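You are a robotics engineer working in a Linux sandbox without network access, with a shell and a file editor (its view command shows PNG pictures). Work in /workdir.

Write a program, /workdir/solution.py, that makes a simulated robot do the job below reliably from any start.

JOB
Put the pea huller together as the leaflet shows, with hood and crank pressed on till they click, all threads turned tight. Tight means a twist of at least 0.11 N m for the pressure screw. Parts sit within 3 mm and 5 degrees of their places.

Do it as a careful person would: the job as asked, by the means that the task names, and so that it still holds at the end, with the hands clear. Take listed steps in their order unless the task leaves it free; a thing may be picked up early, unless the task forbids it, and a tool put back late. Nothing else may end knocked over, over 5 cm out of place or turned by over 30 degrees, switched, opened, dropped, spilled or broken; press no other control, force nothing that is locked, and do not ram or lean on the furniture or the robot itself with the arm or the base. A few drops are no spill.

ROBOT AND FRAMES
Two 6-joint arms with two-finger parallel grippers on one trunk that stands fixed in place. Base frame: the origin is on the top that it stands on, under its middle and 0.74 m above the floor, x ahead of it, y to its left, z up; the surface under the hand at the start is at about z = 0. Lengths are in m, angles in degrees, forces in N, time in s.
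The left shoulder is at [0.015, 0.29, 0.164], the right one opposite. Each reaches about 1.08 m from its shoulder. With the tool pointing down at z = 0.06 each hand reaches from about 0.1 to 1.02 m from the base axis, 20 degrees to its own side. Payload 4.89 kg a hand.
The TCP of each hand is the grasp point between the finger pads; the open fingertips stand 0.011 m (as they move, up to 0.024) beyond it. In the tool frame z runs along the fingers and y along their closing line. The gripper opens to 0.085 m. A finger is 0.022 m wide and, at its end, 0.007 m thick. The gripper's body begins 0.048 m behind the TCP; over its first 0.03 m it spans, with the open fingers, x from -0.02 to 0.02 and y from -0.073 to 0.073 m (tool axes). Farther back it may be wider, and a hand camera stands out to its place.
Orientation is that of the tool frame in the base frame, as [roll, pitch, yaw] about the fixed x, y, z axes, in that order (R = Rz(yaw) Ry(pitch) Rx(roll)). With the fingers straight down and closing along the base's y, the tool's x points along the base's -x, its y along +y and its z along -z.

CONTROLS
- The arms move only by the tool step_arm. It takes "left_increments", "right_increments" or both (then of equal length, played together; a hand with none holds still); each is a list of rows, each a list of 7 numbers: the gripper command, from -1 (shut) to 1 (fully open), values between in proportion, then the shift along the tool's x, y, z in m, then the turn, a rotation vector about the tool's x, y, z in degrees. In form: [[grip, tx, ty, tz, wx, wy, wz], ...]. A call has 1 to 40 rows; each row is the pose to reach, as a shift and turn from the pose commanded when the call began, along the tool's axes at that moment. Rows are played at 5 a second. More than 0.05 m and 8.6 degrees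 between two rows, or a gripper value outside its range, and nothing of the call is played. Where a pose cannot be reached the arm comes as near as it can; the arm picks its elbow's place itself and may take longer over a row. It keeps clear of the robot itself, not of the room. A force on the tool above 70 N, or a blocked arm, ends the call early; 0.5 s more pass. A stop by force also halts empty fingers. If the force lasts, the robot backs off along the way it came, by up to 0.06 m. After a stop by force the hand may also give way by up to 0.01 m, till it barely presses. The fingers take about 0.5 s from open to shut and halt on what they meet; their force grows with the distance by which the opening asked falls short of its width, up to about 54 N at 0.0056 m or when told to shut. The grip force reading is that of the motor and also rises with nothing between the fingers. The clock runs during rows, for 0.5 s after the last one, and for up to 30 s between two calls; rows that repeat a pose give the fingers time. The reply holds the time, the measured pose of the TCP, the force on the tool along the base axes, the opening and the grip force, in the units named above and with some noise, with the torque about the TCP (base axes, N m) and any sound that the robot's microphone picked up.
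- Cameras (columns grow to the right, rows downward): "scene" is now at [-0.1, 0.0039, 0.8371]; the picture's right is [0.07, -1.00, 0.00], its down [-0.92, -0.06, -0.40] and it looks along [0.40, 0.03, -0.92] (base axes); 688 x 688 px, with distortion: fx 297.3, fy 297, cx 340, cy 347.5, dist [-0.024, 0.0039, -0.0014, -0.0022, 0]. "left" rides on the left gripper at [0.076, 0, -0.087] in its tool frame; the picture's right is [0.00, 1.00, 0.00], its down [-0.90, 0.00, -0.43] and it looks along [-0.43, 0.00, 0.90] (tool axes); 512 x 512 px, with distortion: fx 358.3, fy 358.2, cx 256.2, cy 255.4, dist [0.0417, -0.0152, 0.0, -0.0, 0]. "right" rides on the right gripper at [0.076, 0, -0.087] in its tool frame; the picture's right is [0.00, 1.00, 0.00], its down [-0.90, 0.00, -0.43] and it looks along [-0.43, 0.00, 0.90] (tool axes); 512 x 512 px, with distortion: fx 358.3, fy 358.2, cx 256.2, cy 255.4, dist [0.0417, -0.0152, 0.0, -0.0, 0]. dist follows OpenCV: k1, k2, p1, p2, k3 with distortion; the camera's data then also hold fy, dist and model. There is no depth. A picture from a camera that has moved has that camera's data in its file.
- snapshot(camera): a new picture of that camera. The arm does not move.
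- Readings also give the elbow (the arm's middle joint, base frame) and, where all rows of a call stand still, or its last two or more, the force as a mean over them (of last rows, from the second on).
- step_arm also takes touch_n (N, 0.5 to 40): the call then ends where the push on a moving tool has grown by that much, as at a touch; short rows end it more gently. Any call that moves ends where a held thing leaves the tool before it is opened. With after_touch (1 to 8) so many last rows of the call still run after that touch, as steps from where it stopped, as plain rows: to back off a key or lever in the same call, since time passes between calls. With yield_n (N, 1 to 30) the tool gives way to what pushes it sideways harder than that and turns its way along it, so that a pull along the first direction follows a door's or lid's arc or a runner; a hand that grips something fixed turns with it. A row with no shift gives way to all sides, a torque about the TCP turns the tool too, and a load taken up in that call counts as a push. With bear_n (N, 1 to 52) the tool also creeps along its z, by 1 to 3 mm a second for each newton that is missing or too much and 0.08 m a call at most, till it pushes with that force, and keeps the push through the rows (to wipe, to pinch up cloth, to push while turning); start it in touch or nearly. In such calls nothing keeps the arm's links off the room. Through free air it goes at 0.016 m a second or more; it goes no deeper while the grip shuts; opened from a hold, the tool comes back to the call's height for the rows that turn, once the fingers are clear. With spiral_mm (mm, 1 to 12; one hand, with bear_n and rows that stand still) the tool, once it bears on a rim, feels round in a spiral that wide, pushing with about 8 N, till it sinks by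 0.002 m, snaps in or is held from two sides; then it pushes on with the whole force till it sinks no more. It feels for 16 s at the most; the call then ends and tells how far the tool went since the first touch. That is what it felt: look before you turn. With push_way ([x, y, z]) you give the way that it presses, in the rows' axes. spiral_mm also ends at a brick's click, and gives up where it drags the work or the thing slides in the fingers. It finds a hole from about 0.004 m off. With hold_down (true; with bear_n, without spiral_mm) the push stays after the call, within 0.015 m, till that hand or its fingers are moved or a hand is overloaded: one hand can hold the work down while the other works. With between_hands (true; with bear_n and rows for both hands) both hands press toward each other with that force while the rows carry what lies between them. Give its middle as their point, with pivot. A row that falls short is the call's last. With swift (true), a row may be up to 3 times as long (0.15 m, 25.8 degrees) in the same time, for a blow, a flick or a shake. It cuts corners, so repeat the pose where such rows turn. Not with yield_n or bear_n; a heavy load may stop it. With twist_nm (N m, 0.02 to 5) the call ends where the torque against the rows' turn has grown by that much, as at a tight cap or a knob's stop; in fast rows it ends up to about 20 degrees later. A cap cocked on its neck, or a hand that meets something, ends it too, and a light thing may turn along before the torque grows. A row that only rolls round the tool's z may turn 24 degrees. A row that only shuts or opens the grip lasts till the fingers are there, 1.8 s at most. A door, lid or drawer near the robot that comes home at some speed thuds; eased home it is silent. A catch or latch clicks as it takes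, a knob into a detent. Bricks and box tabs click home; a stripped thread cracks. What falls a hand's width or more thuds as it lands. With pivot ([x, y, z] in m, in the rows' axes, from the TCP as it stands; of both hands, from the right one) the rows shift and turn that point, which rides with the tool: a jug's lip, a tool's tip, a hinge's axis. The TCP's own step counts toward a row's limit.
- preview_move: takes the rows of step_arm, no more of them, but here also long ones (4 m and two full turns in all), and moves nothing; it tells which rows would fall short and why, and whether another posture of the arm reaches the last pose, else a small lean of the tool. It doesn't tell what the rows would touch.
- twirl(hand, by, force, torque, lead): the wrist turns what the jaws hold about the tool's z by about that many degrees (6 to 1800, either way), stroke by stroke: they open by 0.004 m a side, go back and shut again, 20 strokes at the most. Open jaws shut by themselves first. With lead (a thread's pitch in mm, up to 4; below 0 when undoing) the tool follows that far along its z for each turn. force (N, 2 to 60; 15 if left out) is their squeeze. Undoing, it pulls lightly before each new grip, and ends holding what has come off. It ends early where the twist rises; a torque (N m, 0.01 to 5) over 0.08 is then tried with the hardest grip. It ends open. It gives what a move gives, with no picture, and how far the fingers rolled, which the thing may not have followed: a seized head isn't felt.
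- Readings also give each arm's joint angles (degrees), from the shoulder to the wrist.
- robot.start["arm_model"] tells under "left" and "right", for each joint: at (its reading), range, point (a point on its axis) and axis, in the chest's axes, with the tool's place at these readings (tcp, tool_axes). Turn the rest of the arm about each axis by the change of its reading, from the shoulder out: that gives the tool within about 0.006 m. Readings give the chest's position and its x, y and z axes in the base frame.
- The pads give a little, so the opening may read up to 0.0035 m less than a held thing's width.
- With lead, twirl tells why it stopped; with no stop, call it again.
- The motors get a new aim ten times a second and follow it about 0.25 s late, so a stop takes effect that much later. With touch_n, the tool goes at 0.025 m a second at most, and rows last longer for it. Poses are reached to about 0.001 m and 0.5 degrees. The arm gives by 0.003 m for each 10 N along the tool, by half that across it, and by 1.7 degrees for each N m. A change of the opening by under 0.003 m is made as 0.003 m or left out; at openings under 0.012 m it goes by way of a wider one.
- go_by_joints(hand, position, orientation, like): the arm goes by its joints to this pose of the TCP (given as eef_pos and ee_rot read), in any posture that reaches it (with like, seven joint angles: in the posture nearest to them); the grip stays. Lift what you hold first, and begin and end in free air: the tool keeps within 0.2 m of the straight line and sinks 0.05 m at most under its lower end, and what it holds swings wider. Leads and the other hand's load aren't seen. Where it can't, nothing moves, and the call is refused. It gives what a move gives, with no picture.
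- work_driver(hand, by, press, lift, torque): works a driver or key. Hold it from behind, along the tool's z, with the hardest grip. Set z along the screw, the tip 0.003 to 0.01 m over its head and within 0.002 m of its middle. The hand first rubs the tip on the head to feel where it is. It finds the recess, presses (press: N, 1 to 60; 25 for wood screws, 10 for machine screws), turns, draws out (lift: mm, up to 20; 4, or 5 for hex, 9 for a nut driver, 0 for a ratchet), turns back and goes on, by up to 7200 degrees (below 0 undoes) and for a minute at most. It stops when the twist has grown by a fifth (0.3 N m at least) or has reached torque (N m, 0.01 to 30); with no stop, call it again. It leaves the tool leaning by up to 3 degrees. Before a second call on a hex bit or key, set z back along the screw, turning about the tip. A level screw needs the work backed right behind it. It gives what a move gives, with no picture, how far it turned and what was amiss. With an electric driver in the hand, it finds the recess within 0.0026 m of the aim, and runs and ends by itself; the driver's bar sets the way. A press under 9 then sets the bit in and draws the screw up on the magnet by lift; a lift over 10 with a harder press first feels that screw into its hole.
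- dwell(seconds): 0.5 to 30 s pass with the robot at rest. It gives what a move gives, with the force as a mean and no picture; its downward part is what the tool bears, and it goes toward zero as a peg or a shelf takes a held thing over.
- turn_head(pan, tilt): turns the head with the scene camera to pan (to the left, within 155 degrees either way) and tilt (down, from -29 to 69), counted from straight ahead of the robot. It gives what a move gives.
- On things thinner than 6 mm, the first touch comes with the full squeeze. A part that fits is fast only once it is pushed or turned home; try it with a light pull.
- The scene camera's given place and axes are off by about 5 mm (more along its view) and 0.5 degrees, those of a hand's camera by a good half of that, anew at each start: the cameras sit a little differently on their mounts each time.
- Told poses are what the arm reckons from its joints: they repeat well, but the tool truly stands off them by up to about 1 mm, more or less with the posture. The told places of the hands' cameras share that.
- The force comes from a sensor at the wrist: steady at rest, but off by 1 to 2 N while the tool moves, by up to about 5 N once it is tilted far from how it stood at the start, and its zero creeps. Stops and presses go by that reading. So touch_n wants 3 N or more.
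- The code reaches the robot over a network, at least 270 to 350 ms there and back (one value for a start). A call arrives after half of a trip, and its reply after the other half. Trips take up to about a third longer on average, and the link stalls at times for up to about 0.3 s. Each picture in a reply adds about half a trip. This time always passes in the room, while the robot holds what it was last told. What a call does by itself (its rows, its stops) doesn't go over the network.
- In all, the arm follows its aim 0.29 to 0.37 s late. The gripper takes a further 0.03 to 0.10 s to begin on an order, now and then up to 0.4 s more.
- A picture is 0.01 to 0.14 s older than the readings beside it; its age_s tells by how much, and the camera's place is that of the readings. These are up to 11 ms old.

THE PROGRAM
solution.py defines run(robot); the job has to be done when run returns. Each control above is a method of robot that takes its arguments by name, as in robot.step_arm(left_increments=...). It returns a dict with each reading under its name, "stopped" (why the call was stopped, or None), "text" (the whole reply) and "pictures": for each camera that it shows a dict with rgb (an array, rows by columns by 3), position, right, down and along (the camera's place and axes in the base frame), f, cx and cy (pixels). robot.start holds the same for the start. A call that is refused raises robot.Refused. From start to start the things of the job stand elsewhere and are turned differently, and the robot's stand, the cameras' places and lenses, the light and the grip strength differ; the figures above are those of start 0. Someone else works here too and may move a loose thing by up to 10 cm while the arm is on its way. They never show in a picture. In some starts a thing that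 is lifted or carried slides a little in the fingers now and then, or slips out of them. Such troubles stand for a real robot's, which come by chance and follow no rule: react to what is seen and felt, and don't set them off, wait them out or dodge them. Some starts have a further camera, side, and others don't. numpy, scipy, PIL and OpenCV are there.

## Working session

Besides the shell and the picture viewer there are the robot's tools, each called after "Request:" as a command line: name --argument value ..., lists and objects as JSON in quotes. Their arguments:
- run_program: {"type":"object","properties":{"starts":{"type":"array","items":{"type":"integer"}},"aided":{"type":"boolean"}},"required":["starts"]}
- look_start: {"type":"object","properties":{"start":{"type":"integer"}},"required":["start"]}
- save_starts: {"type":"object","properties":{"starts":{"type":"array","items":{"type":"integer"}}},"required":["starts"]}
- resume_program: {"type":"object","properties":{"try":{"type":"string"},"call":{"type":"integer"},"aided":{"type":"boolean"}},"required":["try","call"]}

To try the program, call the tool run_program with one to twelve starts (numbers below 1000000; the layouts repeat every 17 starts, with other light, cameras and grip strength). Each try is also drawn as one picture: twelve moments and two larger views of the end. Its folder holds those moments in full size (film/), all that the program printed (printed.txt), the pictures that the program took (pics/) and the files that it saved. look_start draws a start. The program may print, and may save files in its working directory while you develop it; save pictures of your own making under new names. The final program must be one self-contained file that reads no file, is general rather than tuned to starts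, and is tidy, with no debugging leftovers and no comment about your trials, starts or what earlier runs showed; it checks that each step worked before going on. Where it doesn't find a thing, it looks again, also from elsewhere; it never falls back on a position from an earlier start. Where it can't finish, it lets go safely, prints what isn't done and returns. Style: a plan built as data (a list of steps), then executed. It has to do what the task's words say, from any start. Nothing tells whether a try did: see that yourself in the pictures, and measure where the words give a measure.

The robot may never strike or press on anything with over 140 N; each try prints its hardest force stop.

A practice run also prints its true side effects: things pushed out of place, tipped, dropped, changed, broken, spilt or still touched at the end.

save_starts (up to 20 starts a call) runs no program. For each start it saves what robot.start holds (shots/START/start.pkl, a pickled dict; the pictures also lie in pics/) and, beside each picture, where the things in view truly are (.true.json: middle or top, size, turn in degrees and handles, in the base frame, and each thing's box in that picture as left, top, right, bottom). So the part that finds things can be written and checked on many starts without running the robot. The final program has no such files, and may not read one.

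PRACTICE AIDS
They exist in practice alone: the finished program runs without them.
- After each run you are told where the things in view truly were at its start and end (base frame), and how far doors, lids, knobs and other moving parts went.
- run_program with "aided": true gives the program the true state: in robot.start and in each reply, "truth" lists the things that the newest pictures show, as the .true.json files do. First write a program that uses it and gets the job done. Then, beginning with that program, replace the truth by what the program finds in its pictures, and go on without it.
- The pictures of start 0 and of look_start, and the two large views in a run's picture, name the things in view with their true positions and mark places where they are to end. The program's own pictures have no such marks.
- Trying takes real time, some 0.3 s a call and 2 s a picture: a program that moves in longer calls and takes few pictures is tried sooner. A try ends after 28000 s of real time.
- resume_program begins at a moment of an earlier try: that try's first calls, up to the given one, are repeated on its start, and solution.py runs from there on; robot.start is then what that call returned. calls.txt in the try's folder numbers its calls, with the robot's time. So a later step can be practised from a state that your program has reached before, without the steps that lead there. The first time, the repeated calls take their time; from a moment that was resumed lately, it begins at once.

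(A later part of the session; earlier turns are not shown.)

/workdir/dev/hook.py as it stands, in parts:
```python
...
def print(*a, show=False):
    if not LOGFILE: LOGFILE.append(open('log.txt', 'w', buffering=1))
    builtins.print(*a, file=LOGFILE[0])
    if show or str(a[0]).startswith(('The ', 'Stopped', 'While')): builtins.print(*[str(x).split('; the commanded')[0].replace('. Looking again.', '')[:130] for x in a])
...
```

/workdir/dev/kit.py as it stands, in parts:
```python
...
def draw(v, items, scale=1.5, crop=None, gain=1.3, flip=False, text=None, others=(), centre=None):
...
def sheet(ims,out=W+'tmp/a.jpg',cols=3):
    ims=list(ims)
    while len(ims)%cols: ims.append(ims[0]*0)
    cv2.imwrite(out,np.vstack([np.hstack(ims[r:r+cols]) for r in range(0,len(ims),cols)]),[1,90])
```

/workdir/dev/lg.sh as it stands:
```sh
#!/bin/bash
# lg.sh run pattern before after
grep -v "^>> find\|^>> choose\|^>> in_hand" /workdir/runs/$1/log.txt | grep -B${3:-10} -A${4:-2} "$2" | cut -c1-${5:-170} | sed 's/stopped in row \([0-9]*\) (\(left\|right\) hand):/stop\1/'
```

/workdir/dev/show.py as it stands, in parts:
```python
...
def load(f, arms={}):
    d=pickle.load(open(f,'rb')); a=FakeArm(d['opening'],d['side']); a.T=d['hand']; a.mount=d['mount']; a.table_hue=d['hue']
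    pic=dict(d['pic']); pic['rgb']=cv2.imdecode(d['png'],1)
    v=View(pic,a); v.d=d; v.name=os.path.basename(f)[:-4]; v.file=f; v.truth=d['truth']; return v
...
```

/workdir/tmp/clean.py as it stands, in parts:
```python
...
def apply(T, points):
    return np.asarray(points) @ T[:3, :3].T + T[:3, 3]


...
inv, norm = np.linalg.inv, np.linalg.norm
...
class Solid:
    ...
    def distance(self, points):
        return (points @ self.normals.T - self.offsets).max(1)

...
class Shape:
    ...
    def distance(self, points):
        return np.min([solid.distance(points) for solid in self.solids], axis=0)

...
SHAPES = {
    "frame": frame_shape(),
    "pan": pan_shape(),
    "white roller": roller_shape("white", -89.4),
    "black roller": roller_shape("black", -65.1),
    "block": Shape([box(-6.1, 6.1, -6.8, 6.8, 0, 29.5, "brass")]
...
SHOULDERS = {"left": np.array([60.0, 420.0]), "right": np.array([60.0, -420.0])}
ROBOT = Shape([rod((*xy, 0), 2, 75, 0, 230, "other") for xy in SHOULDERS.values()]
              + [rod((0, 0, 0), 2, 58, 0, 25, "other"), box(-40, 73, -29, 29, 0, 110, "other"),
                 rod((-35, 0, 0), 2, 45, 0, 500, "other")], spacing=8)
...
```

Request:
run_program --starts '[34,35,36,37,38,39,40,41,42,43]'

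```text
start 34: the program ran to its end; ended at 1149 s after 484 calls; force stops 0; side effects: none; picture: runs/025_start34/film.png
truly, at the start (base frame, m): pea pan middle [0.246, 0.16, 0.018], turned -86.0 degrees; white drive roller middle [0.299, -0.25, 0.023], turned 70.0 degrees; black rubber roller middle [0.364, -0.243, 0.023], turned 11.0 degrees; bearing block middle [0.213, -0.363, 0.015], turned 111.0 degrees; bearing block middle [0.428, -0.282, 0.015], turned -21.0 degrees; feed chute middle [0.262, 0.349, 0.019], turned 98.0 degrees; huller hood middle [0.392, 0.342, 0.013], turned 86.0 degrees; pressure screw middle [0.441, -0.356, 0.014], turned 170.0 degrees; huller crank middle [0.159, -0.176, 0.01], turned 15.0 degrees; huller leaflet middle [0.56, 0.096, 0.133], turned -89.0 degrees; screw holder middle [0.315, -0.365, 0.009], turned 0.0 degrees; roller rest middle [0.332, -0.24, 0.007], turned -94.0 degrees
truly, at the end (base frame, m): pea pan middle [0.203, 0.0, 0.026], turned -90.0 degrees; white drive roller middle [0.29, -0.011, 0.08], turned 180.0 degrees; feed chute middle [0.235, 0.0, 0.086], turned -90.0 degrees; huller hood middle [0.29, 0.0, 0.141], turned -90.0 degrees; pressure screw middle [0.29, 0.057, 0.161], turned 21.0 degrees; pressure screw middle [0.29, -0.057, 0.161], turned -157.0 degrees; huller crank middle [0.29, -0.107, 0.052], turned 180.0 degrees
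The block: the fingers closed to 0 mm instead of 21 mm

start 35: the program ran to its end; ended at 979 s after 433 calls; force stops 0; side effects: none; picture: runs/025_start35/film.png
truly, at the start (base frame, m): pea pan middle [0.33, 0.078, 0.018], turned -16.0 degrees; white drive roller middle [0.288, -0.322, 0.023], turned 74.0 degrees; black rubber roller middle [0.352, -0.31, 0.023], turned 15.0 degrees; bearing block middle [0.393, -0.084, 0.015], turned 57.0 degrees; bearing block middle [0.402, -0.594, 0.015], turned 31.0 degrees; feed chute middle [0.141, 0.117, 0.019], turned -23.0 degrees; huller hood middle [0.444, 0.263, 0.013], turned 2.0 degrees; pressure screw middle [0.436, -0.292, 0.014], turned -29.0 degrees; pressure screw middle [0.351, -0.576, 0.014], turned 169.0 degrees; huller crank middle [0.08, -0.186, 0.01], turned 34.0 degrees; huller leaflet middle [0.609, -0.069, 0.133], turned -102.0 degrees; screw holder middle [0.315, -0.465, 0.009], turned 0.0 degrees; roller rest middle [0.32, -0.31, 0.007], turned -90.0 degrees
truly, at the end (base frame, m): pea pan middle [0.202, -0.099, 0.026], turned -90.0 degrees; white drive roller middle [0.29, -0.111, 0.08], turned -180.0 degrees; feed chute middle [0.235, -0.1, 0.086], turned -90.0 degrees; huller hood middle [0.29, -0.1, 0.141], turned -90.0 degrees; pressure screw middle [0.29, -0.157, 0.161], turned 14.0 degrees; pressure screw middle [0.29, -0.043, 0.161], turned -88.0 degrees; huller crank middle [0.291, -0.207, 0.052], turned 1.0 degrees
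The white roller: it may lie another way round

start 36: the program ran to its end; ended at 939 s after 404 calls; force stops 0; side effects: none; picture: runs/025_start36/film.png
truly, at the start (base frame, m): pea pan middle [0.358, 0.135, 0.018], turned 160.0 degrees; white drive roller middle [0.305, -0.269, 0.023], turned 64.0 degrees; black rubber roller middle [0.371, -0.268, 0.023], turned 5.0 degrees; bearing block middle [0.406, -0.078, 0.015], turned -5.0 degrees; bearing block middle [0.471, -0.335, 0.015], turned -57.0 degrees; feed chute middle [0.199, 0.158, 0.019], turned -154.0 degrees; huller hood middle [0.351, 0.272, 0.013], turned 177.0 degrees; pressure screw middle [0.186, -0.144, 0.014], turned 174.0 degrees; pressure screw middle [0.392, -0.496, 0.014], turned 142.0 degrees; huller crank middle [0.114, -0.22, 0.01], turned 5.0 degrees; huller leaflet middle [0.604, -0.053, 0.133], turned -80.0 degrees; screw holder middle [0.315, -0.415, 0.009], turned 0.0 degrees
truly, at the end (base frame, m): pea pan middle [0.203, -0.05, 0.026], turned -89.0 degrees; white drive roller middle [0.291, -0.061, 0.08], turned -180.0 degrees; feed chute middle [0.235, -0.05, 0.086], turned -90.0 degrees; huller hood middle [0.29, -0.05, 0.141], turned -90.0 degrees; pressure screw middle [0.29, -0.107, 0.161], turned 109.0 degrees; pressure screw middle [0.29, 0.007, 0.161], turned -129.0 degrees; huller crank middle [0.29, -0.157, 0.052], turned 179.0 degrees

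start 37: the program ran to its end; ended at 1313 s after 590 calls; force stops 0; side effects: none; picture: runs/025_start37/film.png
truly, at the start (base frame, m): pea pan middle [0.125, 0.176, 0.018], turned 167.0 degrees; white drive roller middle [0.288, -0.24, 0.023], turned 68.0 degrees; black rubber roller middle [0.353, -0.234, 0.023], turned 9.0 degrees; bearing block middle [0.116, -0.077, 0.015], turned 162.0 degrees; bearing block middle [0.221, -0.26, 0.015], turned -19.0 degrees; feed chute middle [0.274, 0.214, 0.019], turned -4.0 degrees; huller hood middle [0.434, 0.352, 0.013], turned 38.0 degrees; pressure screw middle [0.46, -0.175, 0.014], turned 159.0 degrees; pressure screw middle [0.343, -0.428, 0.014], turned 7.0 degrees; huller crank middle [0.144, -0.164, 0.01], turned -9.0 degrees; huller leaflet middle [0.617, 0.003, 0.133], turned -96.0 degrees; screw holder middle [0.315, -0.365, 0.009], turned 0.0 degrees
truly, at the end (base frame, m): pea pan middle [0.203, 0.0, 0.026], turned -90.0 degrees; white drive roller middle [0.29, -0.011, 0.08], turned 180.0 degrees; feed chute middle [0.235, 0.0, 0.086], turned -90.0 degrees; huller hood middle [0.29, 0.0, 0.141], turned -90.0 degrees; pressure screw middle [0.29, -0.057, 0.161], turned 38.0 degrees; pressure screw middle [0.29, 0.057, 0.161], turned 81.0 degrees; huller crank middle [0.289, -0.107, 0.052], turned 180.0 degrees
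The black roller: it did not go into its place
The black roller: it slipped out of the fingers
The screw: it does not lie where it was seen
  SLID screw 1.9

start 38: the program ran to its end; ended at 1273 s after 580 calls; force stops 0; side effects: none; picture: runs/025_start38/film.png
truly, at the start (base frame, m): pea pan middle [0.26, 0.168, 0.018], turned -25.0 degrees; white drive roller middle [0.302, -0.198, 0.023], turned 77.0 degrees; black rubber roller middle [0.365, -0.183, 0.023], turned 18.0 degrees; bearing block middle [0.465, -0.271, 0.015], turned -55.0 degrees; feed chute middle [0.037, 0.272, 0.019], turned -18.0 degrees; huller hood middle [0.353, 0.382, 0.013], turned 99.0 degrees; pressure screw middle [0.459, -0.386, 0.014], turned -66.0 degrees; pressure screw middle [0.118, -0.188, 0.014], turned -159.0 degrees; huller crank middle [0.203, -0.169, 0.01], turned -18.0 degrees; huller leaflet middle [0.592, 0.021, 0.133], turned -88.0 degrees
truly, at the end (base frame, m): pea pan middle [0.203, 0.0, 0.026], turned -89.0 degrees; white drive roller middle [0.29, -0.011, 0.08], turned -180.0 degrees; feed chute middle [0.235, 0.0, 0.086], turned -90.0 degrees; huller hood middle [0.29, 0.0, 0.141], turned -90.0 degrees; pressure screw middle [0.29, 0.057, 0.161], turned -1.0 degrees; pressure screw middle [0.29, -0.057, 0.161], turned -126.0 degrees; huller crank middle [0.29, -0.107, 0.052], turned 178.0 degrees
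The pan: it slipped out of the fingers
The block: it slipped out of the fingers
  SLID chute 6.4
  SLID chute 6.3
  SLID chute 6.2
  SLID chute 6.1
  SLID chute 7.7
  SLID chute 6.3
  SLID chute 5.9
The chute: it did not go into its place

start 39: the program ran to its end; ended at 1011 s after 437 calls; force stops 0; side effects: none; picture: runs/025_start39/film.png
truly, at the start (base frame, m): pea pan middle [0.286, 0.11, 0.018], turned 28.0 degrees; white drive roller middle [0.3, -0.348, 0.023], turned 71.0 degrees; black rubber roller middle [0.364, -0.34, 0.023], turned 12.0 degrees; bearing block middle [0.466, -0.29, 0.015], turned -3.0 degrees; bearing block middle [0.231, -0.367, 0.015], turned 135.0 degrees; feed chute middle [0.089, 0.168, 0.019], turned -75.0 degrees; huller hood middle [0.354, 0.242, 0.013], turned 5.0 degrees; pressure screw middle [0.352, -0.217, 0.014], turned 25.0 degrees; pressure screw middle [0.083, -0.066, 0.014], turned 60.0 degrees; huller crank middle [0.216, -0.254, 0.01], turned 0.0 degrees; huller leaflet middle [0.577, 0.006, 0.133], turned -86.0 degrees; screw holder middle [0.315, -0.465, 0.009], turned 0.0 degrees; roller rest middle [0.333, -0.338, 0.007], turned -93.0 degrees
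truly, at the end (base frame, m): pea pan middle [0.203, -0.1, 0.026], turned -90.0 degrees; white drive roller middle [0.291, -0.111, 0.08], turned -180.0 degrees; feed chute middle [0.235, -0.1, 0.086], turned -90.0 degrees; huller hood middle [0.29, -0.1, 0.141], turned 90.0 degrees; pressure screw middle [0.29, -0.157, 0.161], turned 53.0 degrees; pressure screw middle [0.29, -0.043, 0.161], turned 15.0 degrees; huller crank middle [0.29, -0.207, 0.052], turned 179.0 degrees
The block: it does not lie where it was seen

start 40: the program ran to its end; ended at 871 s after 416 calls; force stops 0; side effects: none; picture: runs/025_start40/film.png
truly, at the start (base frame, m): pea pan middle [0.122, 0.089, 0.018], turned 163.0 degrees; white drive roller middle [0.298, -0.33, 0.023], turned 62.0 degrees; black rubber roller middle [0.363, -0.331, 0.023], turned 3.0 degrees; bearing block middle [0.387, -0.162, 0.015], turned -173.0 degrees; bearing block middle [0.119, -0.283, 0.015], turned 137.0 degrees; feed chute middle [0.107, 0.271, 0.019], turned 79.0 degrees; huller hood middle [0.369, 0.225, 0.013], turned 65.0 degrees; pressure screw middle [0.44, -0.346, 0.014], turned -33.0 degrees; pressure screw middle [0.368, -0.563, 0.014], turned -137.0 degrees; huller crank middle [0.194, -0.251, 0.01], turned 2.0 degrees; huller leaflet middle [0.587, -0.129, 0.133], turned -88.0 degrees; screw holder middle [0.315, -0.465, 0.009], turned 0.0 degrees; roller rest middle [0.332, -0.324, 0.007], turned -102.0 degrees
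truly, at the end (base frame, m): pea pan middle [0.203, -0.1, 0.026], turned -90.0 degrees; white drive roller middle [0.29, -0.113, 0.08], turned 0.0 degrees; black rubber roller middle [0.291, -0.099, 0.11], turned -180.0 degrees; bearing block middle [0.29, -0.156, 0.131], turned 90.0 degrees; bearing block middle [0.29, -0.043, 0.131], turned -90.0 degrees; feed chute middle [0.217, -0.102, 0.054], turned -90.0 degrees; huller hood middle [0.369, 0.225, 0.013], turned 65.0 degrees; pressure screw middle [0.44, -0.346, 0.014], turned -33.0 degrees; pressure screw middle [0.368, -0.563, 0.014], turned -137.0 degrees; huller crank middle [0.194, -0.251, 0.01], turned 2.0 degrees
The block: it does not lie where it was seen
  NOT SITTING chute
  NOT SITTING chute
The chute: it does not sit in its place
Stopped: the chute was not found. Not done: chute, hood, screw, screw, crank.

start 41: the program ran to its end; ended at 929 s after 410 calls; force stops 0; side effects: none; picture: runs/025_start41/film.png
truly, at the start (base frame, m): pea pan middle [0.391, 0.165, 0.018], turned 20.0 degrees; white drive roller middle [0.301, -0.237, 0.023], turned 77.0 degrees; black rubber roller middle [0.364, -0.222, 0.023], turned 18.0 degrees; bearing block middle [0.354, -0.104, 0.015], turned 55.0 degrees; bearing block middle [0.113, -0.062, 0.015], turned -2.0 degrees; feed chute middle [0.167, 0.296, 0.019], turned -76.0 degrees; huller hood middle [0.355, 0.372, 0.013], turned -85.0 degrees; pressure screw middle [0.433, -0.445, 0.014], turned 131.0 degrees; huller crank middle [0.169, -0.14, 0.01], turned 10.0 degrees; huller leaflet middle [0.603, 0.097, 0.133], turned -92.0 degrees
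truly, at the end (base frame, m): pea pan middle [0.202, 0.0, 0.026], turned -90.0 degrees; white drive roller middle [0.29, -0.011, 0.08], turned 180.0 degrees; bearing block middle [0.29, 0.057, 0.131], turned -90.0 degrees; feed chute middle [0.235, 0.0, 0.086], turned -90.0 degrees; huller hood middle [0.29, 0.0, 0.141], turned 90.0 degrees; pressure screw middle [0.29, 0.057, 0.161], turned -153.0 degrees; pressure screw middle [0.29, -0.057, 0.161], turned 27.0 degrees; huller crank middle [0.29, -0.107, 0.052], turned 179.0 degrees

start 42: the program ran to its end; ended at 1047 s after 454 calls; force stops 0; side effects: none; picture: runs/025_start42/film.png
truly, at the start (base frame, m): pea pan middle [0.324, 0.196, 0.018], turned 73.0 degrees; white drive roller middle [0.283, -0.243, 0.023], turned 76.0 degrees; black rubber roller middle [0.347, -0.229, 0.023], turned 18.0 degrees; bearing block middle [0.373, -0.107, 0.015], turned 49.0 degrees; bearing block middle [0.43, -0.319, 0.015], turned 166.0 degrees; feed chute middle [0.096, 0.163, 0.019], turned 67.0 degrees; huller hood middle [0.372, 0.349, 0.013], turned -127.0 degrees; pressure screw middle [0.078, -0.148, 0.014], turned -131.0 degrees; pressure screw middle [0.191, -0.279, 0.014], turned 117.0 degrees; huller crank middle [0.171, -0.127, 0.01], turned -6.0 degrees; huller leaflet middle [0.592, -0.042, 0.133], turned -97.0 degrees; screw holder middle [0.315, -0.365, 0.009], turned 0.0 degrees
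truly, at the end (base frame, m): pea pan middle [0.203, 0.0, 0.026], turned -90.0 degrees; white drive roller middle [0.29, -0.011, 0.08], turned -180.0 degrees; feed chute middle [0.235, 0.0, 0.086], turned -90.0 degrees; huller hood middle [0.29, 0.0, 0.141], turned 90.0 degrees; pressure screw middle [0.29, -0.057, 0.161], turned -113.0 degrees; pressure screw middle [0.29, 0.057, 0.161], turned 152.0 degrees; huller crank middle [0.29, -0.107, 0.052], turned 179.0 degrees
The pan: it does not lie where it was seen
The pan: it does not lie where it was seen

start 43: the program ran to its end; ended at 1249 s after 530 calls; force stops 0; side effects: none; picture: runs/025_start43/film.png
truly, at the start (base frame, m): pea pan middle [0.297, 0.325, 0.018], turned 93.0 degrees; white drive roller middle [0.284, -0.078, 0.023], turned 74.0 degrees; black rubber roller middle [0.348, -0.066, 0.023], turned 15.0 degrees; bearing block middle [0.143, -0.087, 0.015], turned 25.0 degrees; bearing block middle [0.203, -0.088, 0.015], turned 134.0 degrees; huller hood middle [0.331, 0.47, 0.013], turned -80.0 degrees; pressure screw middle [0.381, -0.241, 0.014], turned -169.0 degrees; pressure screw middle [0.053, -0.252, 0.014], turned -164.0 degrees; huller crank middle [0.105, -0.002, 0.01], turned 5.0 degrees; roller rest middle [0.316, -0.066, 0.007], turned -90.0 degrees; huller leaflet middle [0.522, 0.229, 0.133], turned -89.0 degrees; screw holder middle [0.265, -0.215, 0.009], turned 0.0 degrees
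truly, at the end (base frame, m): pea pan middle [0.154, 0.149, 0.026], turned -90.0 degrees; white drive roller middle [0.241, 0.139, 0.08], turned 180.0 degrees; feed chute middle [0.185, 0.15, 0.086], turned -90.0 degrees; huller hood middle [0.24, 0.15, 0.141], turned 90.0 degrees; pressure screw middle [0.24, 0.093, 0.161], turned -156.0 degrees; pressure screw middle [0.24, 0.207, 0.161], turned -106.0 degrees; huller crank middle [0.24, 0.043, 0.052], turned 174.0 degrees
The pan: it slipped out of the fingers
  SLID black roller 1.4
  SLID chute 5.5
The chute: it may lie another way round
```

```bash
cd /workdir; du -sh runs; dev/lg.sh 025_start40 "NOT SITTING" 60 0 200 | head -90
```

```text
3.1G	runs
[276] 568s l n12  [-269.2  779.4  381.8] [179.9   0.2 -39.9] F[ 0.7  0.7 -0.4] w85.2/0
[277] preview every row is in reach
[278] preview every row is in reach
  CHOICE right w 12 cost 0.0 spread 18 tilts [0. 0.] to [254.8 -98.9  67.5  -0.    0.   -0.2]
>> pick_chute real 1134 cpu 142
[279] 574s r n20  [ 380.1 -840.3  314.8] [-179.8   -0.1  153.1] F[ 0.  -0.6  0. ] w85.2/0
[280] 579s r n20  [ 381.4 -171.4  242.2] [-180.     0.   -79.2] F[-0.3 -0.4 -0.6] w85.2/0
[281] 584s r n18  [109.6 269.6 158.3] [-180.     0.1  -10.9] F[ 0.1 -0.3 -0.5] w85.2/0
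  VIEW v063_pick_chute
  fit chute [ 85.8 274.2   0.   -0.   -0.  169. ] moved [ 0.6  1.  -0.   0.  -0.  -0.1] mis 1.2 agree 0.86
  BEST chute [ 85.8 274.2   0.   -0.   -0.  169. ] a0.86 e245 c0.86 s0.27 d-0.20 | next [126.3 266.3  -0.   -0.    0.  -10.9] a0.71 e173 c0.73 s0.23 d0.00
[283] 587s r n3  [109.6 269.1  92.9] [-179.9    0.1  -10.9] F[-0.2 -0.2  0. ] w40.0/0
  VIEW v064_pick_chute
  fit chute [ 86.2 274.   -0.   -0.   -0.  169. ] moved [-0.5  0.1 -0.   0.  -0.  -0.1] mis 0.6 agree 0.81
[285] 589s r n2  [109.7 269.3  85.7] [-179.9    0.1  -10.9] F[ 0.2 -0.6 -0.3] w30.0/0
[286] 592s r n8 {'touch_n': 8} [109.8 269.4  48.1] [-179.9    0.1  -10.9] F[ 0.  -0.2  0.2] w30.0/0
[287] 594s r n3  [109.9 269.4  48.2] [-179.8   -0.3  -10.9] F[-0.1 -1.3  0.6] w12.0/59
>> sag_chute real 1156 cpu 144
  VIEW v065_sag_chute
  fit chute [ 86.3 274.1  -0.4  -0.2  -0.  169.1] moved [-0.   0.  -0.4  0.  -0.  -0. ] mis 0.4 agree 0.54
  SAG chute 0.42
[289] 596s r n4 {'touch_n': 15} [109.7 268.6  63.7] [179.6  -0.6 -11. ] F[-0.5 -0.3 -2.6] w12.0/59 stop4 TOUCH
[290] 598s r n2 {'touch_n': 15} [109.7 269.   65. ] [179.3  -0.2 -11. ] F[ 0.1 -0.3 -5.8] w12.0/58 stop2 TOUCH
[291] 600s r n2 {'touch_n': 15} [109.2 269.8  69.1] [180.    0.  -10.6] F[ -0.8   3.6 -16.2] w12.8/59
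[292] 601s r n1 {'touch_n': 15} [108.3 268.9  73.5] [-179.7    0.3  -10.4] F[ -5.6   1.2 -13.3] w13.2/59
[293] 602s r n1 {'touch_n': 15} [109.4 269.4  74.5] [-179.5    0.3  -10.6] F[-6.3  0.  -9.2] w12.8/59
[294] 604s r n1 {'touch_n': 15} [111.1 269.7  74.2] [-179.7    0.   -11.3] F[-4.5  1.1 -9.1] w12.4/59
[295] 609s r n20  [218.1  31.5 225.5] [-179.7    0.6 -120. ] F[-0.2 -0.1 -1.6] w12.4/59
[296] 612s r n12  [229.7 -97.7 145.4] [179.8  -0.7 179.4] F[-7.8 -0.4 12.1] w12.4/58
[297] 614s r n2  [229.2 -98.  143.5] [179.9  -0.6 179.5] F[-13.7   4.8  17. ] w12.4/59
[298] 615s r n2  [229.4 -98.1 143.3] [179.8  -0.9 179.7] F[-18.9   5.3  22. ] w12.4/59
>> lower_chute real 1186 cpu 144
>> sag_chute real 1186 cpu 144
  VIEW v066_sag_chute
  fit chute [253.  -98.   95.8   0.3   0.6  -0.3] moved [ 0.  -0.   0.9 -0.  -0.  -0. ] mis 0.9 agree 0.26
  SAG chute -0.88
[300] 617s r n2  [230.5 -98.3 142.1] [179.7  -0.1 179.6] F[-18.5   7.8  21.1] w12.4/58
[301] 618s r n2  [230.9 -98.4 142.2] [179.7   0.  179.6] F[-17.8   7.1  21.4] w12.4/59
[302] 620s r n2  [231.  -98.5 142.2] [179.7   0.  179.6] F[-17.4   6.9  21.2] w12.4/58
[303] 622s r n10 {'touch_n': 8} [ 232.6 -100.6  137.2] [-179.9    0.   179.6] F[-4.7  1.5 -1.6] w12.0/59 stop3 TOUCH
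[304] 623s r n9 {'touch_n': 8} [ 232.5 -100.5  137.3] [-179.7    0.1  179.9] F[-4.8  0.4  2.7] w12.0/58 stop3 TOUCH
[305] 624s r n2  [232.9 -99.8 141.5] [-179.6    0.3 -179.2] F[ 0.3 -0.3 -1.9] w12.0/59
>> sag_chute real 1199 cpu 144
  VIEW v067_sag_chute
  fit chute [257.4 -99.7  93.1  -0.3  -0.5   0.8] moved [-0.   0.  -0.4  0.   0.  -0. ] mis 0.4 agree 0.31
  SAG chute 0.43
[307] 626s r n2  [232.  -98.9 141.9] [179.8  -0.2 179.8] F[ 0.6 -0.4 -1.9] w12.0/59
[308] 629s r n10 {'touch_n': 8} [232.3 -99.4 113. ] [179.8  -0.2 179.8] F[ 0.4  0.  -1.9] w12.0/58
[309] 631s r n3  [232.2 -99.4 112.9] [179.8  -0.2 179.8] F[ 0.1 -0.1 -0.3] w23.2/0
[310] 633s r n4  [232.2 -99.2 158. ] [179.8  -0.2 179.8] F[ 0.4 -0.4 -0.7] w23.2/0
>> in_place_chute real 1209 cpu 144
[311] preview every row is in reach
[312] 636s r n6  [192.3 -98.3 219.5] [-179.8   14.8  179.9] F[ 1.2 -0.8 -0.7] w85.2/0
  VIEW v068_in_place_chute
[314] preview every row is in reach
[315] 642s r n20  [ 259.  -125.5  219.7] [179.9  12.6 -51.5] F[0.2 0.  0. ] w85.2/0
[316] 643s r n2  [ 262.5 -127.4  219.4] [179.8  15.2 -45.2] F[-0.2 -0.3  0.3] w85.2/0
  VIEW v069_in_place_chute
>> sits_chute real 1218 cpu 145
  fit chute [255.8 -99.5  67.3  -0.4  -4.7   0.3] moved [ 0.9 -0.6 -0.5 -0.3 -1.5  0.4] mis 2.2 agree 0.31
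  NOT SITTING chute
[318] preview every row is in reach
[319] 650s r n20  [ 195.2 -100.1  219.6] [-179.9   12.8 -173.4] F[ 1.2 -0.9 -0.6] w85.2/0
[320] 651s r n2  [191.9 -98.3 219.7] [ 180.    15.2 -179.8] F[ 1.  -1.  -0.6] w85.2/0
  VIEW v070_in_place_chute
[322] preview every row is in reach
[323] 657s r n20  [ 258.8 -126.4  219.1] [-179.9   12.6  -51.7] F[ 0.  -0.1 -0.1] w85.2/0
[324] 658s r n2  [ 262.8 -128.1  219.1] [-179.9   15.1  -45. ] F[-0.3 -0.2 -0.3] w85.2/0
  VIEW v071_in_place_chute
[326] preview every row is in reach
[327] 664s r n20  [247.5 -87.  219.2] [-179.8    0.2 -174.8] F[ 0.6 -0.6 -0.8] w85.2/0
[328] 669s r n15  [233.  -58.  219.7] [180.   15.   90.2] F[-0.2  0.  -1.1] w85.2/0
  VIEW v072_in_place_chute
>> sits_chute real 1238 cpu 145
  fit chute [ 257.4 -100.4   69.     0.5   -3.5   -1.6] moved [ 2.6 -1.4  1.2  0.4 -0.3 -1.4] mis 4.2 agree 0.32
  NOT SITTING chute
```

View /workdir/runs/025_start40/film.png

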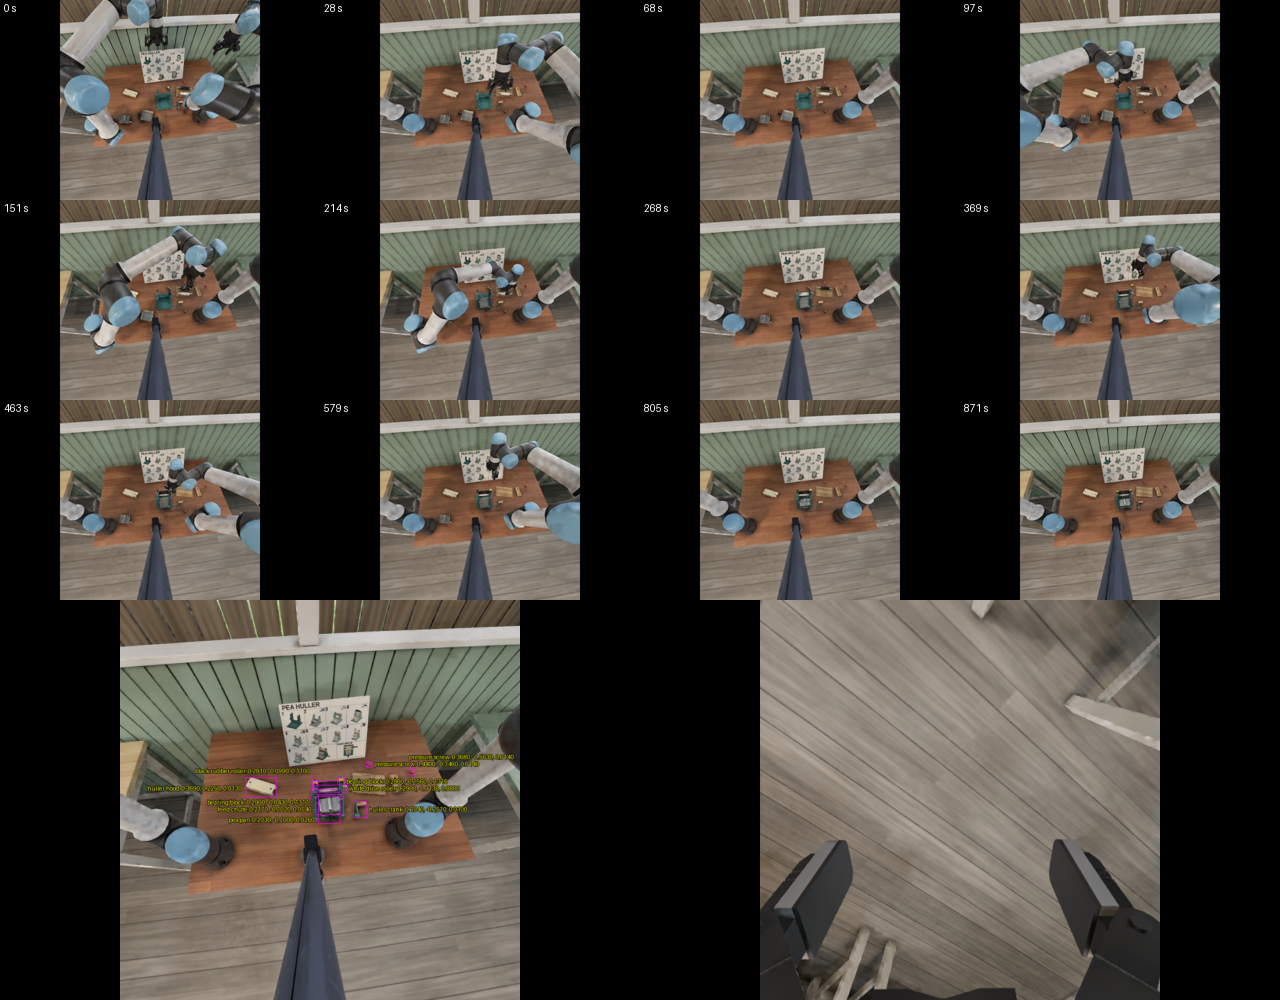

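```bash
cd /workdir/dev && cat show.py && python3 show.py ../runs/025_start40/v06[3-9]* ../runs/025_start40/v072* -c 4
```

```text
from kit import *
import argparse
def load(f, arms={}):
    d=pickle.load(open(f,'rb')); a=FakeArm(d['opening'],d['side']); a.T=d['hand']; a.mount=d['mount']; a.table_hue=d['hue']
    pic=dict(d['pic']); pic['rgb']=cv2.imdecode(d['png'],1)
    v=View(pic,a); v.d=d; v.name=os.path.basename(f)[:-4]; v.file=f; v.truth=d['truth']; return v
if __name__=='__main__':
    a=argparse.ArgumentParser(); a.add_argument('files',nargs='+'); a.add_argument('-c',type=int,default=4); a.add_argument('-s',type=float,default=0.9); a.add_argument('-g',type=float,default=1.2); a.add_argument('-n',action='store_true'); a=a.parse_args()
    ims=[]
    for f in a.files:
        v=load(f); ims.append(draw(v,[] if a.n else [(SHAPES[k],T) for k,T,_ in v.d['things']],a.s,gain=a.g,flip=True,text=f.split('/')[-2][:14]+' '+v.name))
    sheet(ims,cols=min(a.c,len(ims)))
```

View /workdir/tmp/a.jpg

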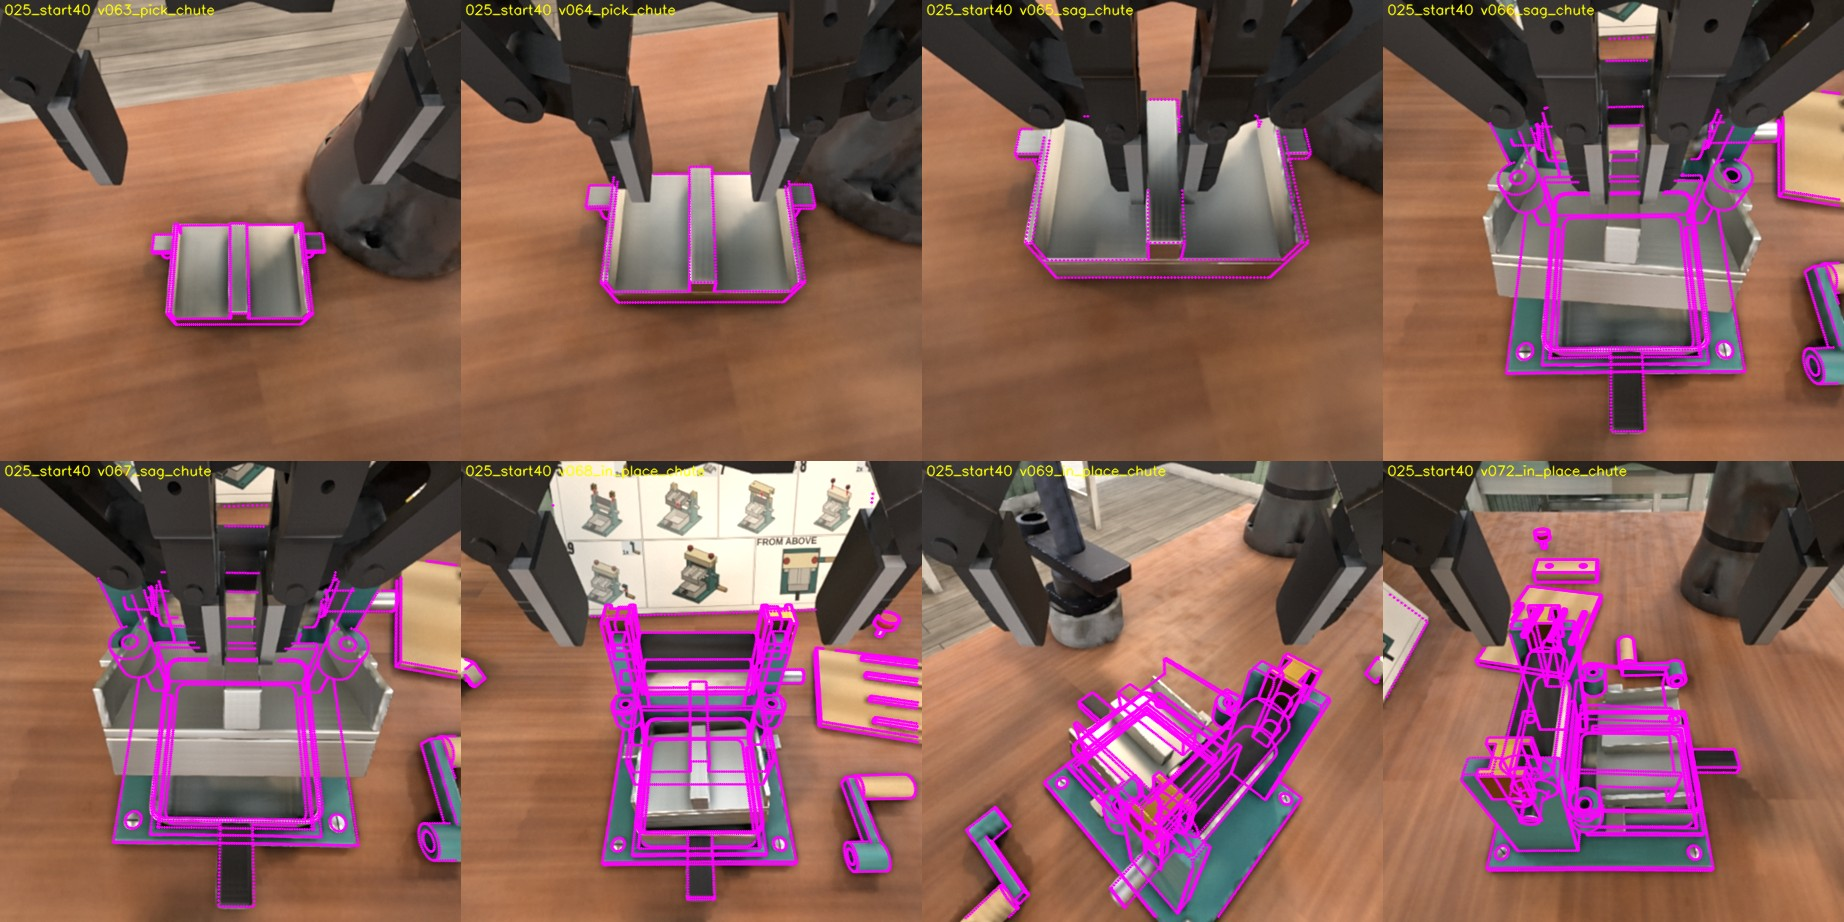

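```bash
cd /workdir && dev/lg.sh 025_start38 "slipped\|SLID chute 6.4" 9 0 150; echo; dev/lg.sh 025_start43 "slipped\|SLID" 10 0 150
```

```text
[80] 164s l n2  [238.  120.3  78.1] [-180.     0.1 -114.5] F[-0.7  0.2 -0.1] w35.3/0
[81] 166s l n8 {'touch_n': 8} [238.4 120.1  39.9] [-180.     0.  -114.5] F[-0.2  0.   0. ] w35.3/0
[82] 168s l n3  [238.3 120.1  39.9] [-180.     0.  -114.5] F[-0.8 -0.8  0.1] w18.0/54
>> sag_pan real 670 cpu 115
  VIEW v025_sag_pan
  fit pan [268.1 185.2  -0.1  -0.    0.   65.4] moved [ 0.   0.  -0.1  0.  -0.  -0. ] mis 0.1 agree 0.71
  SAG pan 0.1
[84] 170s l n4 {'touch_n': 15} [237.6 120.5  64.9] [-180.    -0.1 -114.5] F[-0.4 -0.6 -0.6] w18.0/53
[85] 172s l n15  [238.1 120.4 198.7] [-179.9    0.  -114.5] F[-1.  -0.2  0.6] w0.0/39 stop4 the held thing left the tool
The pan: it slipped out of the fingers. Looking again.
--
[200] 392s r n2  [ 237.5 -435.3   69.2] [179.9 -29.8 154. ] F[-0.1 -0.3  2. ] w39.2/0
[201] 395s r n8 {'touch_n': 8} [ 220.1 -426.3   36.8] [179.9 -29.9 154. ] F[-0.1 -0.6  1.8] w39.2/0
[202] 396s r n3  [ 220.1 -426.5   37. ] [179.9 -29.8 154. ] F[ 0.  -0.9  1.6] w20.9/54
>> sag_block real 932 cpu 138
  VIEW v051_sag_block
  fit block [ 212.7 -422.8    0.8    0.1    0.1  -26. ] moved [ 0.4 -0.   0.7  0.  -0.  -0. ] mis 0.7 agree 0.81
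  SAG block -0.86
[204] 399s r n4 {'touch_n': 15} [ 219.8 -426.3   61.9] [179.9 -29.8 154. ] F[-0.4 -0.3  0.3] w20.9/54
[205] 401s r n16  [ 220.5 -426.7  186. ] [-180.   -29.6  154. ] F[-0.6 -0.5  0.9] w0.0/41 stop4 the held thing left the tool
The block: it slipped out of the fingers. Looking again.
--
  fit chute [ 43.6 291.8   0.2  -0.1   0.   72.2] moved [ 0.   0.   0.2  0.  -0.  -0. ] mis 0.2 agree 0.68
  SAG chute -0.19
[320] 595s r n4 {'touch_n': 15} [ 36.2 268.8  72.5] [-179.8    0.  -107.8] F[-0.6  0.2 -1.2] w11.9/54
[321] 600s r n18  [232.1   0.2 140.9] [-179.9    0.   179.9] F[ 0.9  0.4 -0.5] w11.9/54
>> lower_chute real 1169 cpu 156
>> sag_chute real 1169 cpu 156
  VIEW v076_sag_chute
  fit chute [256.    0.1  87.   -0.1   0.1  -0.1] moved [ 0.   0.  -6.2 -0.   0.   0. ] mis 6.2 agree 0.46
  SAG chute 6.16
  SLID chute 6.4

[74] 155s l n2  [347.7 327.6  78.1] [ 179.8    0.2 -176. ] F[ 0.  -0.2  0.3] w35.2/0
[75] 158s l n8 {'touch_n': 8} [347.7 328.2  40.5] [ 179.8    0.2 -176. ] F[ 0.2 -0.1  0.3] w35.2/0
[76] 159s l n3  [347.7 328.2  40.5] [ 179.9   -0.2 -176. ] F[-0.1  0.1  0.1] w17.9/44
>> sag_pan real 638 cpu 111
  VIEW v023_sag_pan
  fit pan [ 276.8  323.3    0.2   -0.1    0.  -176. ] moved [-0.  -0.   0.3 -0.   0.  -0. ] mis 0.3 agree 0.64
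  SAG pan -0.29
[78] 162s l n4 {'touch_n': 15} [347.5 328.2  65. ] [ 180.    -0.2 -176. ] F[ 0.2  0.1 -1.7] w17.9/44
[79] 167s l n20  [203.8 177.9 210.5] [179.9   0.2  75. ] F[ 0.9 -0.2 -1.4] w17.9/44
[80] 168s l n12  [162.2 160.1 210.5] [180.   -0.5  49.9] F[0.2 0.1 0. ] w0.0/33 stop4 the held thing left the tool
The pan: it slipped out of the fingers. Looking again.
--
  VIEW v047_sag_blackroller
  fit black roller [ 348.2  -66.    23.1 -180.     0.1   -0.2] moved [-0.  0. -0.  0. -0.  0.] mis 0.0 agree 0.82
  SAG black roller -0.0
[205] 440s l n4 {'touch_n': 15} [348.1 -66.1  63.8] [-179.8    0.    89.7] F[ 0.2 -0.2 -2.5] w29.6/43
[206] 443s l n12  [239.2 149.4 163.7] [179.8   0.   90.2] F[ 0.  -0.3 -1.9] w29.6/44
>> lower_blackroller real 961 cpu 141
>> sag_blackroller real 961 cpu 141
  VIEW v048_sag_blackroller
  fit black roller [ 239.3  149.7  146.1 -180.    -0.3    0.2] moved [-0.  -0.   1.4  0.  -0.  -0. ] mis 1.4 agree 0.81
  SAG black roller 1.39
  SLID black roller 1.4
--
  SAG chute 0.53
[296] 617s l n4 {'touch_n': 15} [197.2 521.6  67.5] [ 180.   -14.9 -165.9] F[-0.3 -0.3 -2.1] w64.0/43
[297] 619s l n1 {'touch_n': 15} [195.8 522.2  66.6] [ 180.   -14.9 -165.9] F[ 0.  -0.3 -2. ] w64.0/44
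[298] 624s l n20  [329.6  23.2 218.3] [-179.8   -8.9  137.1] F[ 0.3 -0.3 -1.8] w64.0/44
[299] 627s l n11  [ 121.2 -150.3   67.8] [-179.8  -14.9  119.9] F[-0.4 -0.3 -1.7] w64.0/44
>> lower_chute real 1155 cpu 148
>> sag_chute real 1155 cpu 148
  VIEW v066_sag_chute
  fit chute [ 136.  -128.    19.7   -0.     0.1   30. ] moved [ 0.   1.5 -5.8  0.  -0.  -0. ] mis 5.8 agree 0.41
  SAG chute 6.0
  SLID chute 5.5
```

```bash
cd /workdir/dev && python3 - <<'E'
import pickle,numpy as np
np.set_printoptions(precision=3,suppress=True,linewidth=200)
for s in (0,6,23):
    d=pickle.load(open(f'/workdir/shots/{s}/start.pkl','rb'))
    for side in ('left','right'):
        m=d['arm_model'][side]
        js=m['joints'] if isinstance(m,dict) and 'joints' in m else m
        print(s,side,js[0],js[1]) 
from show import *
ims=[]
for f in sorted(glob.glob('../runs/025_start40/v06[345]*')):
    v=load(f); ims.append(draw(v,[(ROBOT,np.eye(4))],1.2,gain=1.6,flip=True,text=v.name))
sheet(ims,cols=3)
E
ls ../runs/025_start40/film; grep -h "touch_n': 15}" ../runs/02[0-5]*/log.txt | grep -c TOUCH; grep "touch_n': 15}" ../runs/0[12]*/log.txt | grep TOUCH | cut -c1-170 | head -30
```

```text
00_0s.png
01_28s.png
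02_68s.png
03_97s.png
04_151s.png
05_214s.png
06_268s.png
07_369s.png
08_463s.png
09_579s.png
10_805s.png
11_871s.png
2
../runs/025_start40/log.txt:[289] 596s r n4 {'touch_n': 15} [109.7 268.6  63.7] [179.6  -0.6 -11. ] F[-0.5 -0.3 -2.6] w12.0/59 stopped in row 4 (right hand): TOUCH
../runs/025_start40/log.txt:[290] 598s r n2 {'touch_n': 15} [109.7 269.   65. ] [179.3  -0.2 -11. ] F[ 0.1 -0.3 -5.8] w12.0/58 stopped in row 2 (right hand): TOUCHTraceback (most recent call last):
  File "<stdin>", line 8, in <module>
KeyError: 0
```

View /workdir/tmp/a.jpg

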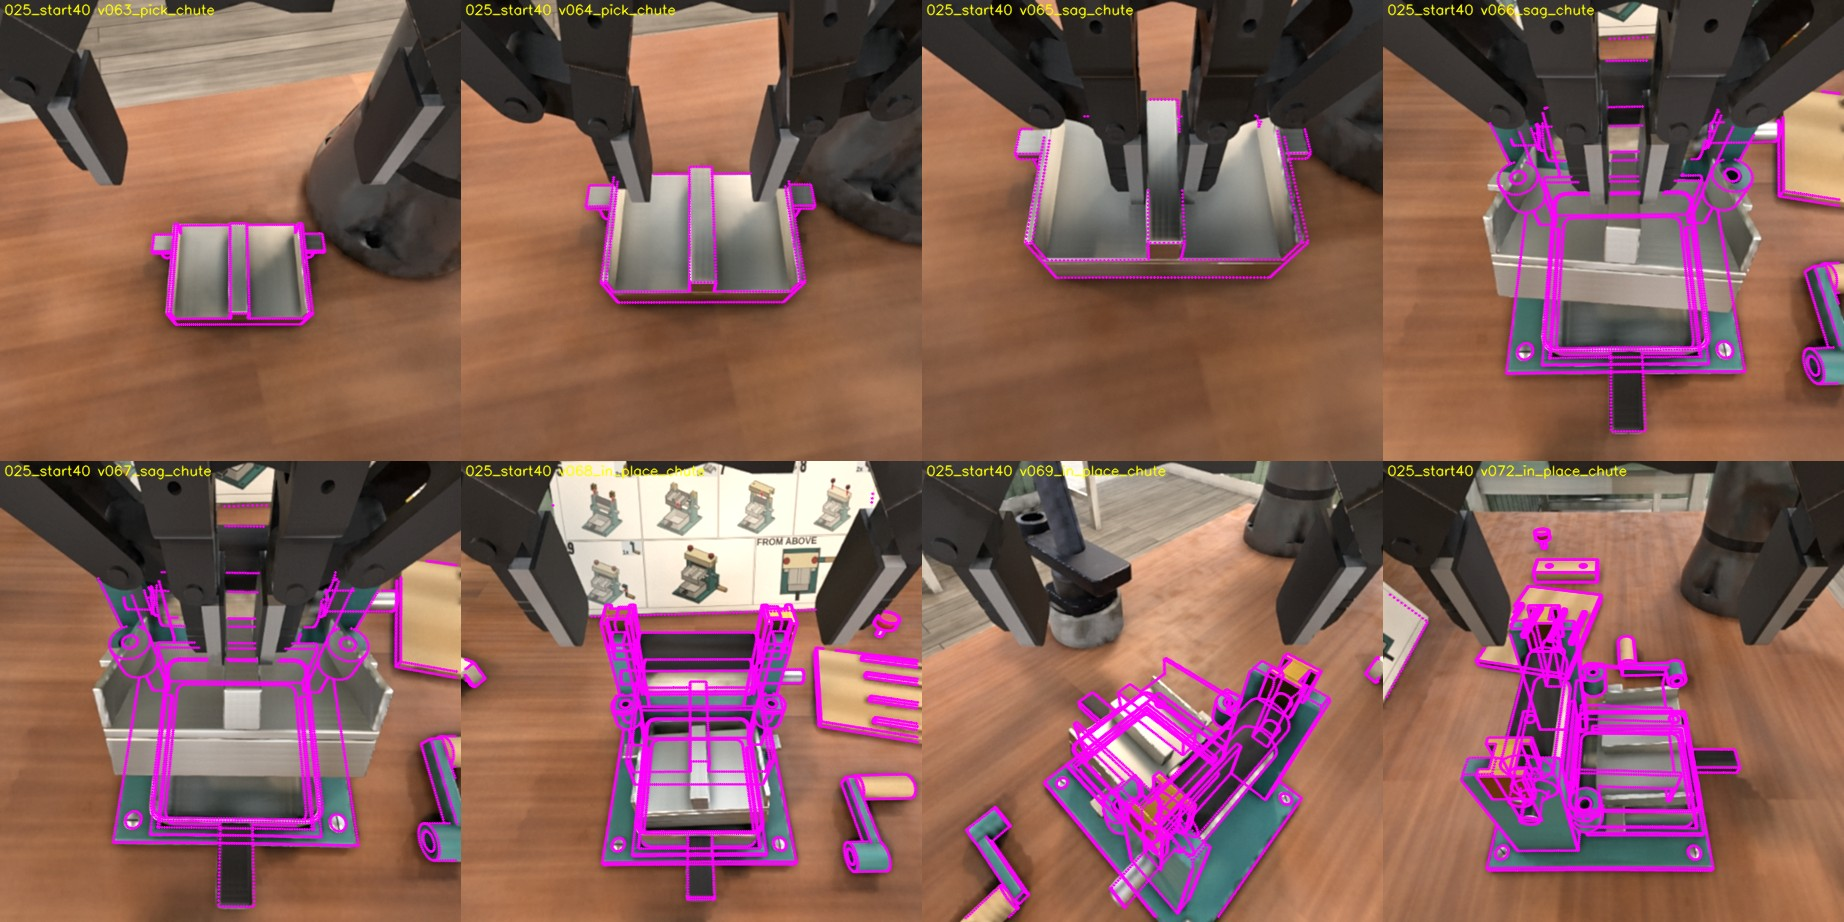

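```bash
cd /workdir/dev && python3 - <<'E'
import pickle,numpy as np
d=pickle.load(open(f'/workdir/shots/6/start.pkl','rb'))
print(str(d['arm_model']['left'])[:700])
from show import *
ims=[]
for f in sorted(glob.glob('../runs/025_start40/v06[345]*')):
    v=load(f); ims.append(draw(v,[(ROBOT,np.eye(4))],1.0,gain=1.6,flip=True,text=v.name))
sheet(ims,cols=3)
# nearest approach of each start part to a shoulder axis
for run in sorted(glob.glob('../runs/02[2-5]*')):
    fs=sorted(glob.glob(run+'/v*pick*'))
    if not fs: continue
    d=pickle.load(open(fs[0],'rb'))
    out=[]
    for k,T,_ in d['things']:
        P=apply(T,SHAPES[k].corners)
        r=min(norm(P[:,:2]-s,axis=1).min() for s in SHOULDERS.values())
        m=ROBOT.solids[2:]; g=min(s.distance(P).min() for s in m)
        if r<125 or g<25: out.append(f'{k} r{r:.0f} m{g:.0f}')
    print(run[8:],*out,end='; ')
E
```

```text
{'at': [38.27, 4.3, 0.0, 83.36, 87.59, 89.94, 38.22], 'range': [[-170.0, 170.0], [-95.0, 112.0], [0.0, 0.0], [2.0, 164.0], [-66.0, 273.0], [-170.0, 170.0], [-175.0, 175.0]], 'point': [[0.06, 0.42, 0.0], [-0.0255, 0.3117, 0.0], [-0.0255, 0.3117, 0.0], [0.0807, 0.3948, 0.4238], [0.3882, 0.1522, 0.4399], [0.3095, 0.0525, 0.4399], [0.3879, -0.0094, 0.3398]], 'axis': [[0.0, 0.0, -1.0], [0.6193, 0.7851, 0.0], [0.0, 0.0, 0.0], [0.6193, 0.7851, 0.0], [-0.6193, -0.7851, 0.0], [0.7851, -0.6193, -0.0011], [0.0015, 0.0001, 1.0]], 'slides': [False, False, False, False, False, False, False], 'tcp': [0.3877, -0.0095, 0.1977], 'tool_axes': [[-1.0, 0.0008, 0.0015], [0.0008, 1.0, -0.0001], [-0.0015, -0.0001, 
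022_start12 frame r244 m-3 roller rest r111 m208 chute r101 m151 screw holder r108 m417; 022_start13; 022_start14 chute r97 m267 crank r317 m15; 022_start15 crank r364 m-8; 022_start16 chute r96 m169; 022_start9 chute r92 m437 crank r386 m-7; 023_start0; 023_start12 frame r244 m-3 roller rest r111 m207 chute r102 m150 screw holder r108 m416; 023_start15 crank r364 m-8; 023_start16 chute r96 m168; 023_start2; 023_start9 chute r94 m437 crank r387 m-6; 024_start0; 024_start11 chute r221 m19; 024_start3; 024_start5 screw r341 m25; 024_start7 chute r108 m208; 024_start9 chute r105 m440 crank r386 m-7; 025_start34; 025_start35; 025_start36; 025_start37; 025_start38 chute r114 m177; 025_start39 screw r342 m24; 025_start40 pan r271 m6 chute r87 m165; 025_start41 chute r107 m208; 025_start42; 025_start43 chute r106 m440 crank r388 m-6; 
```

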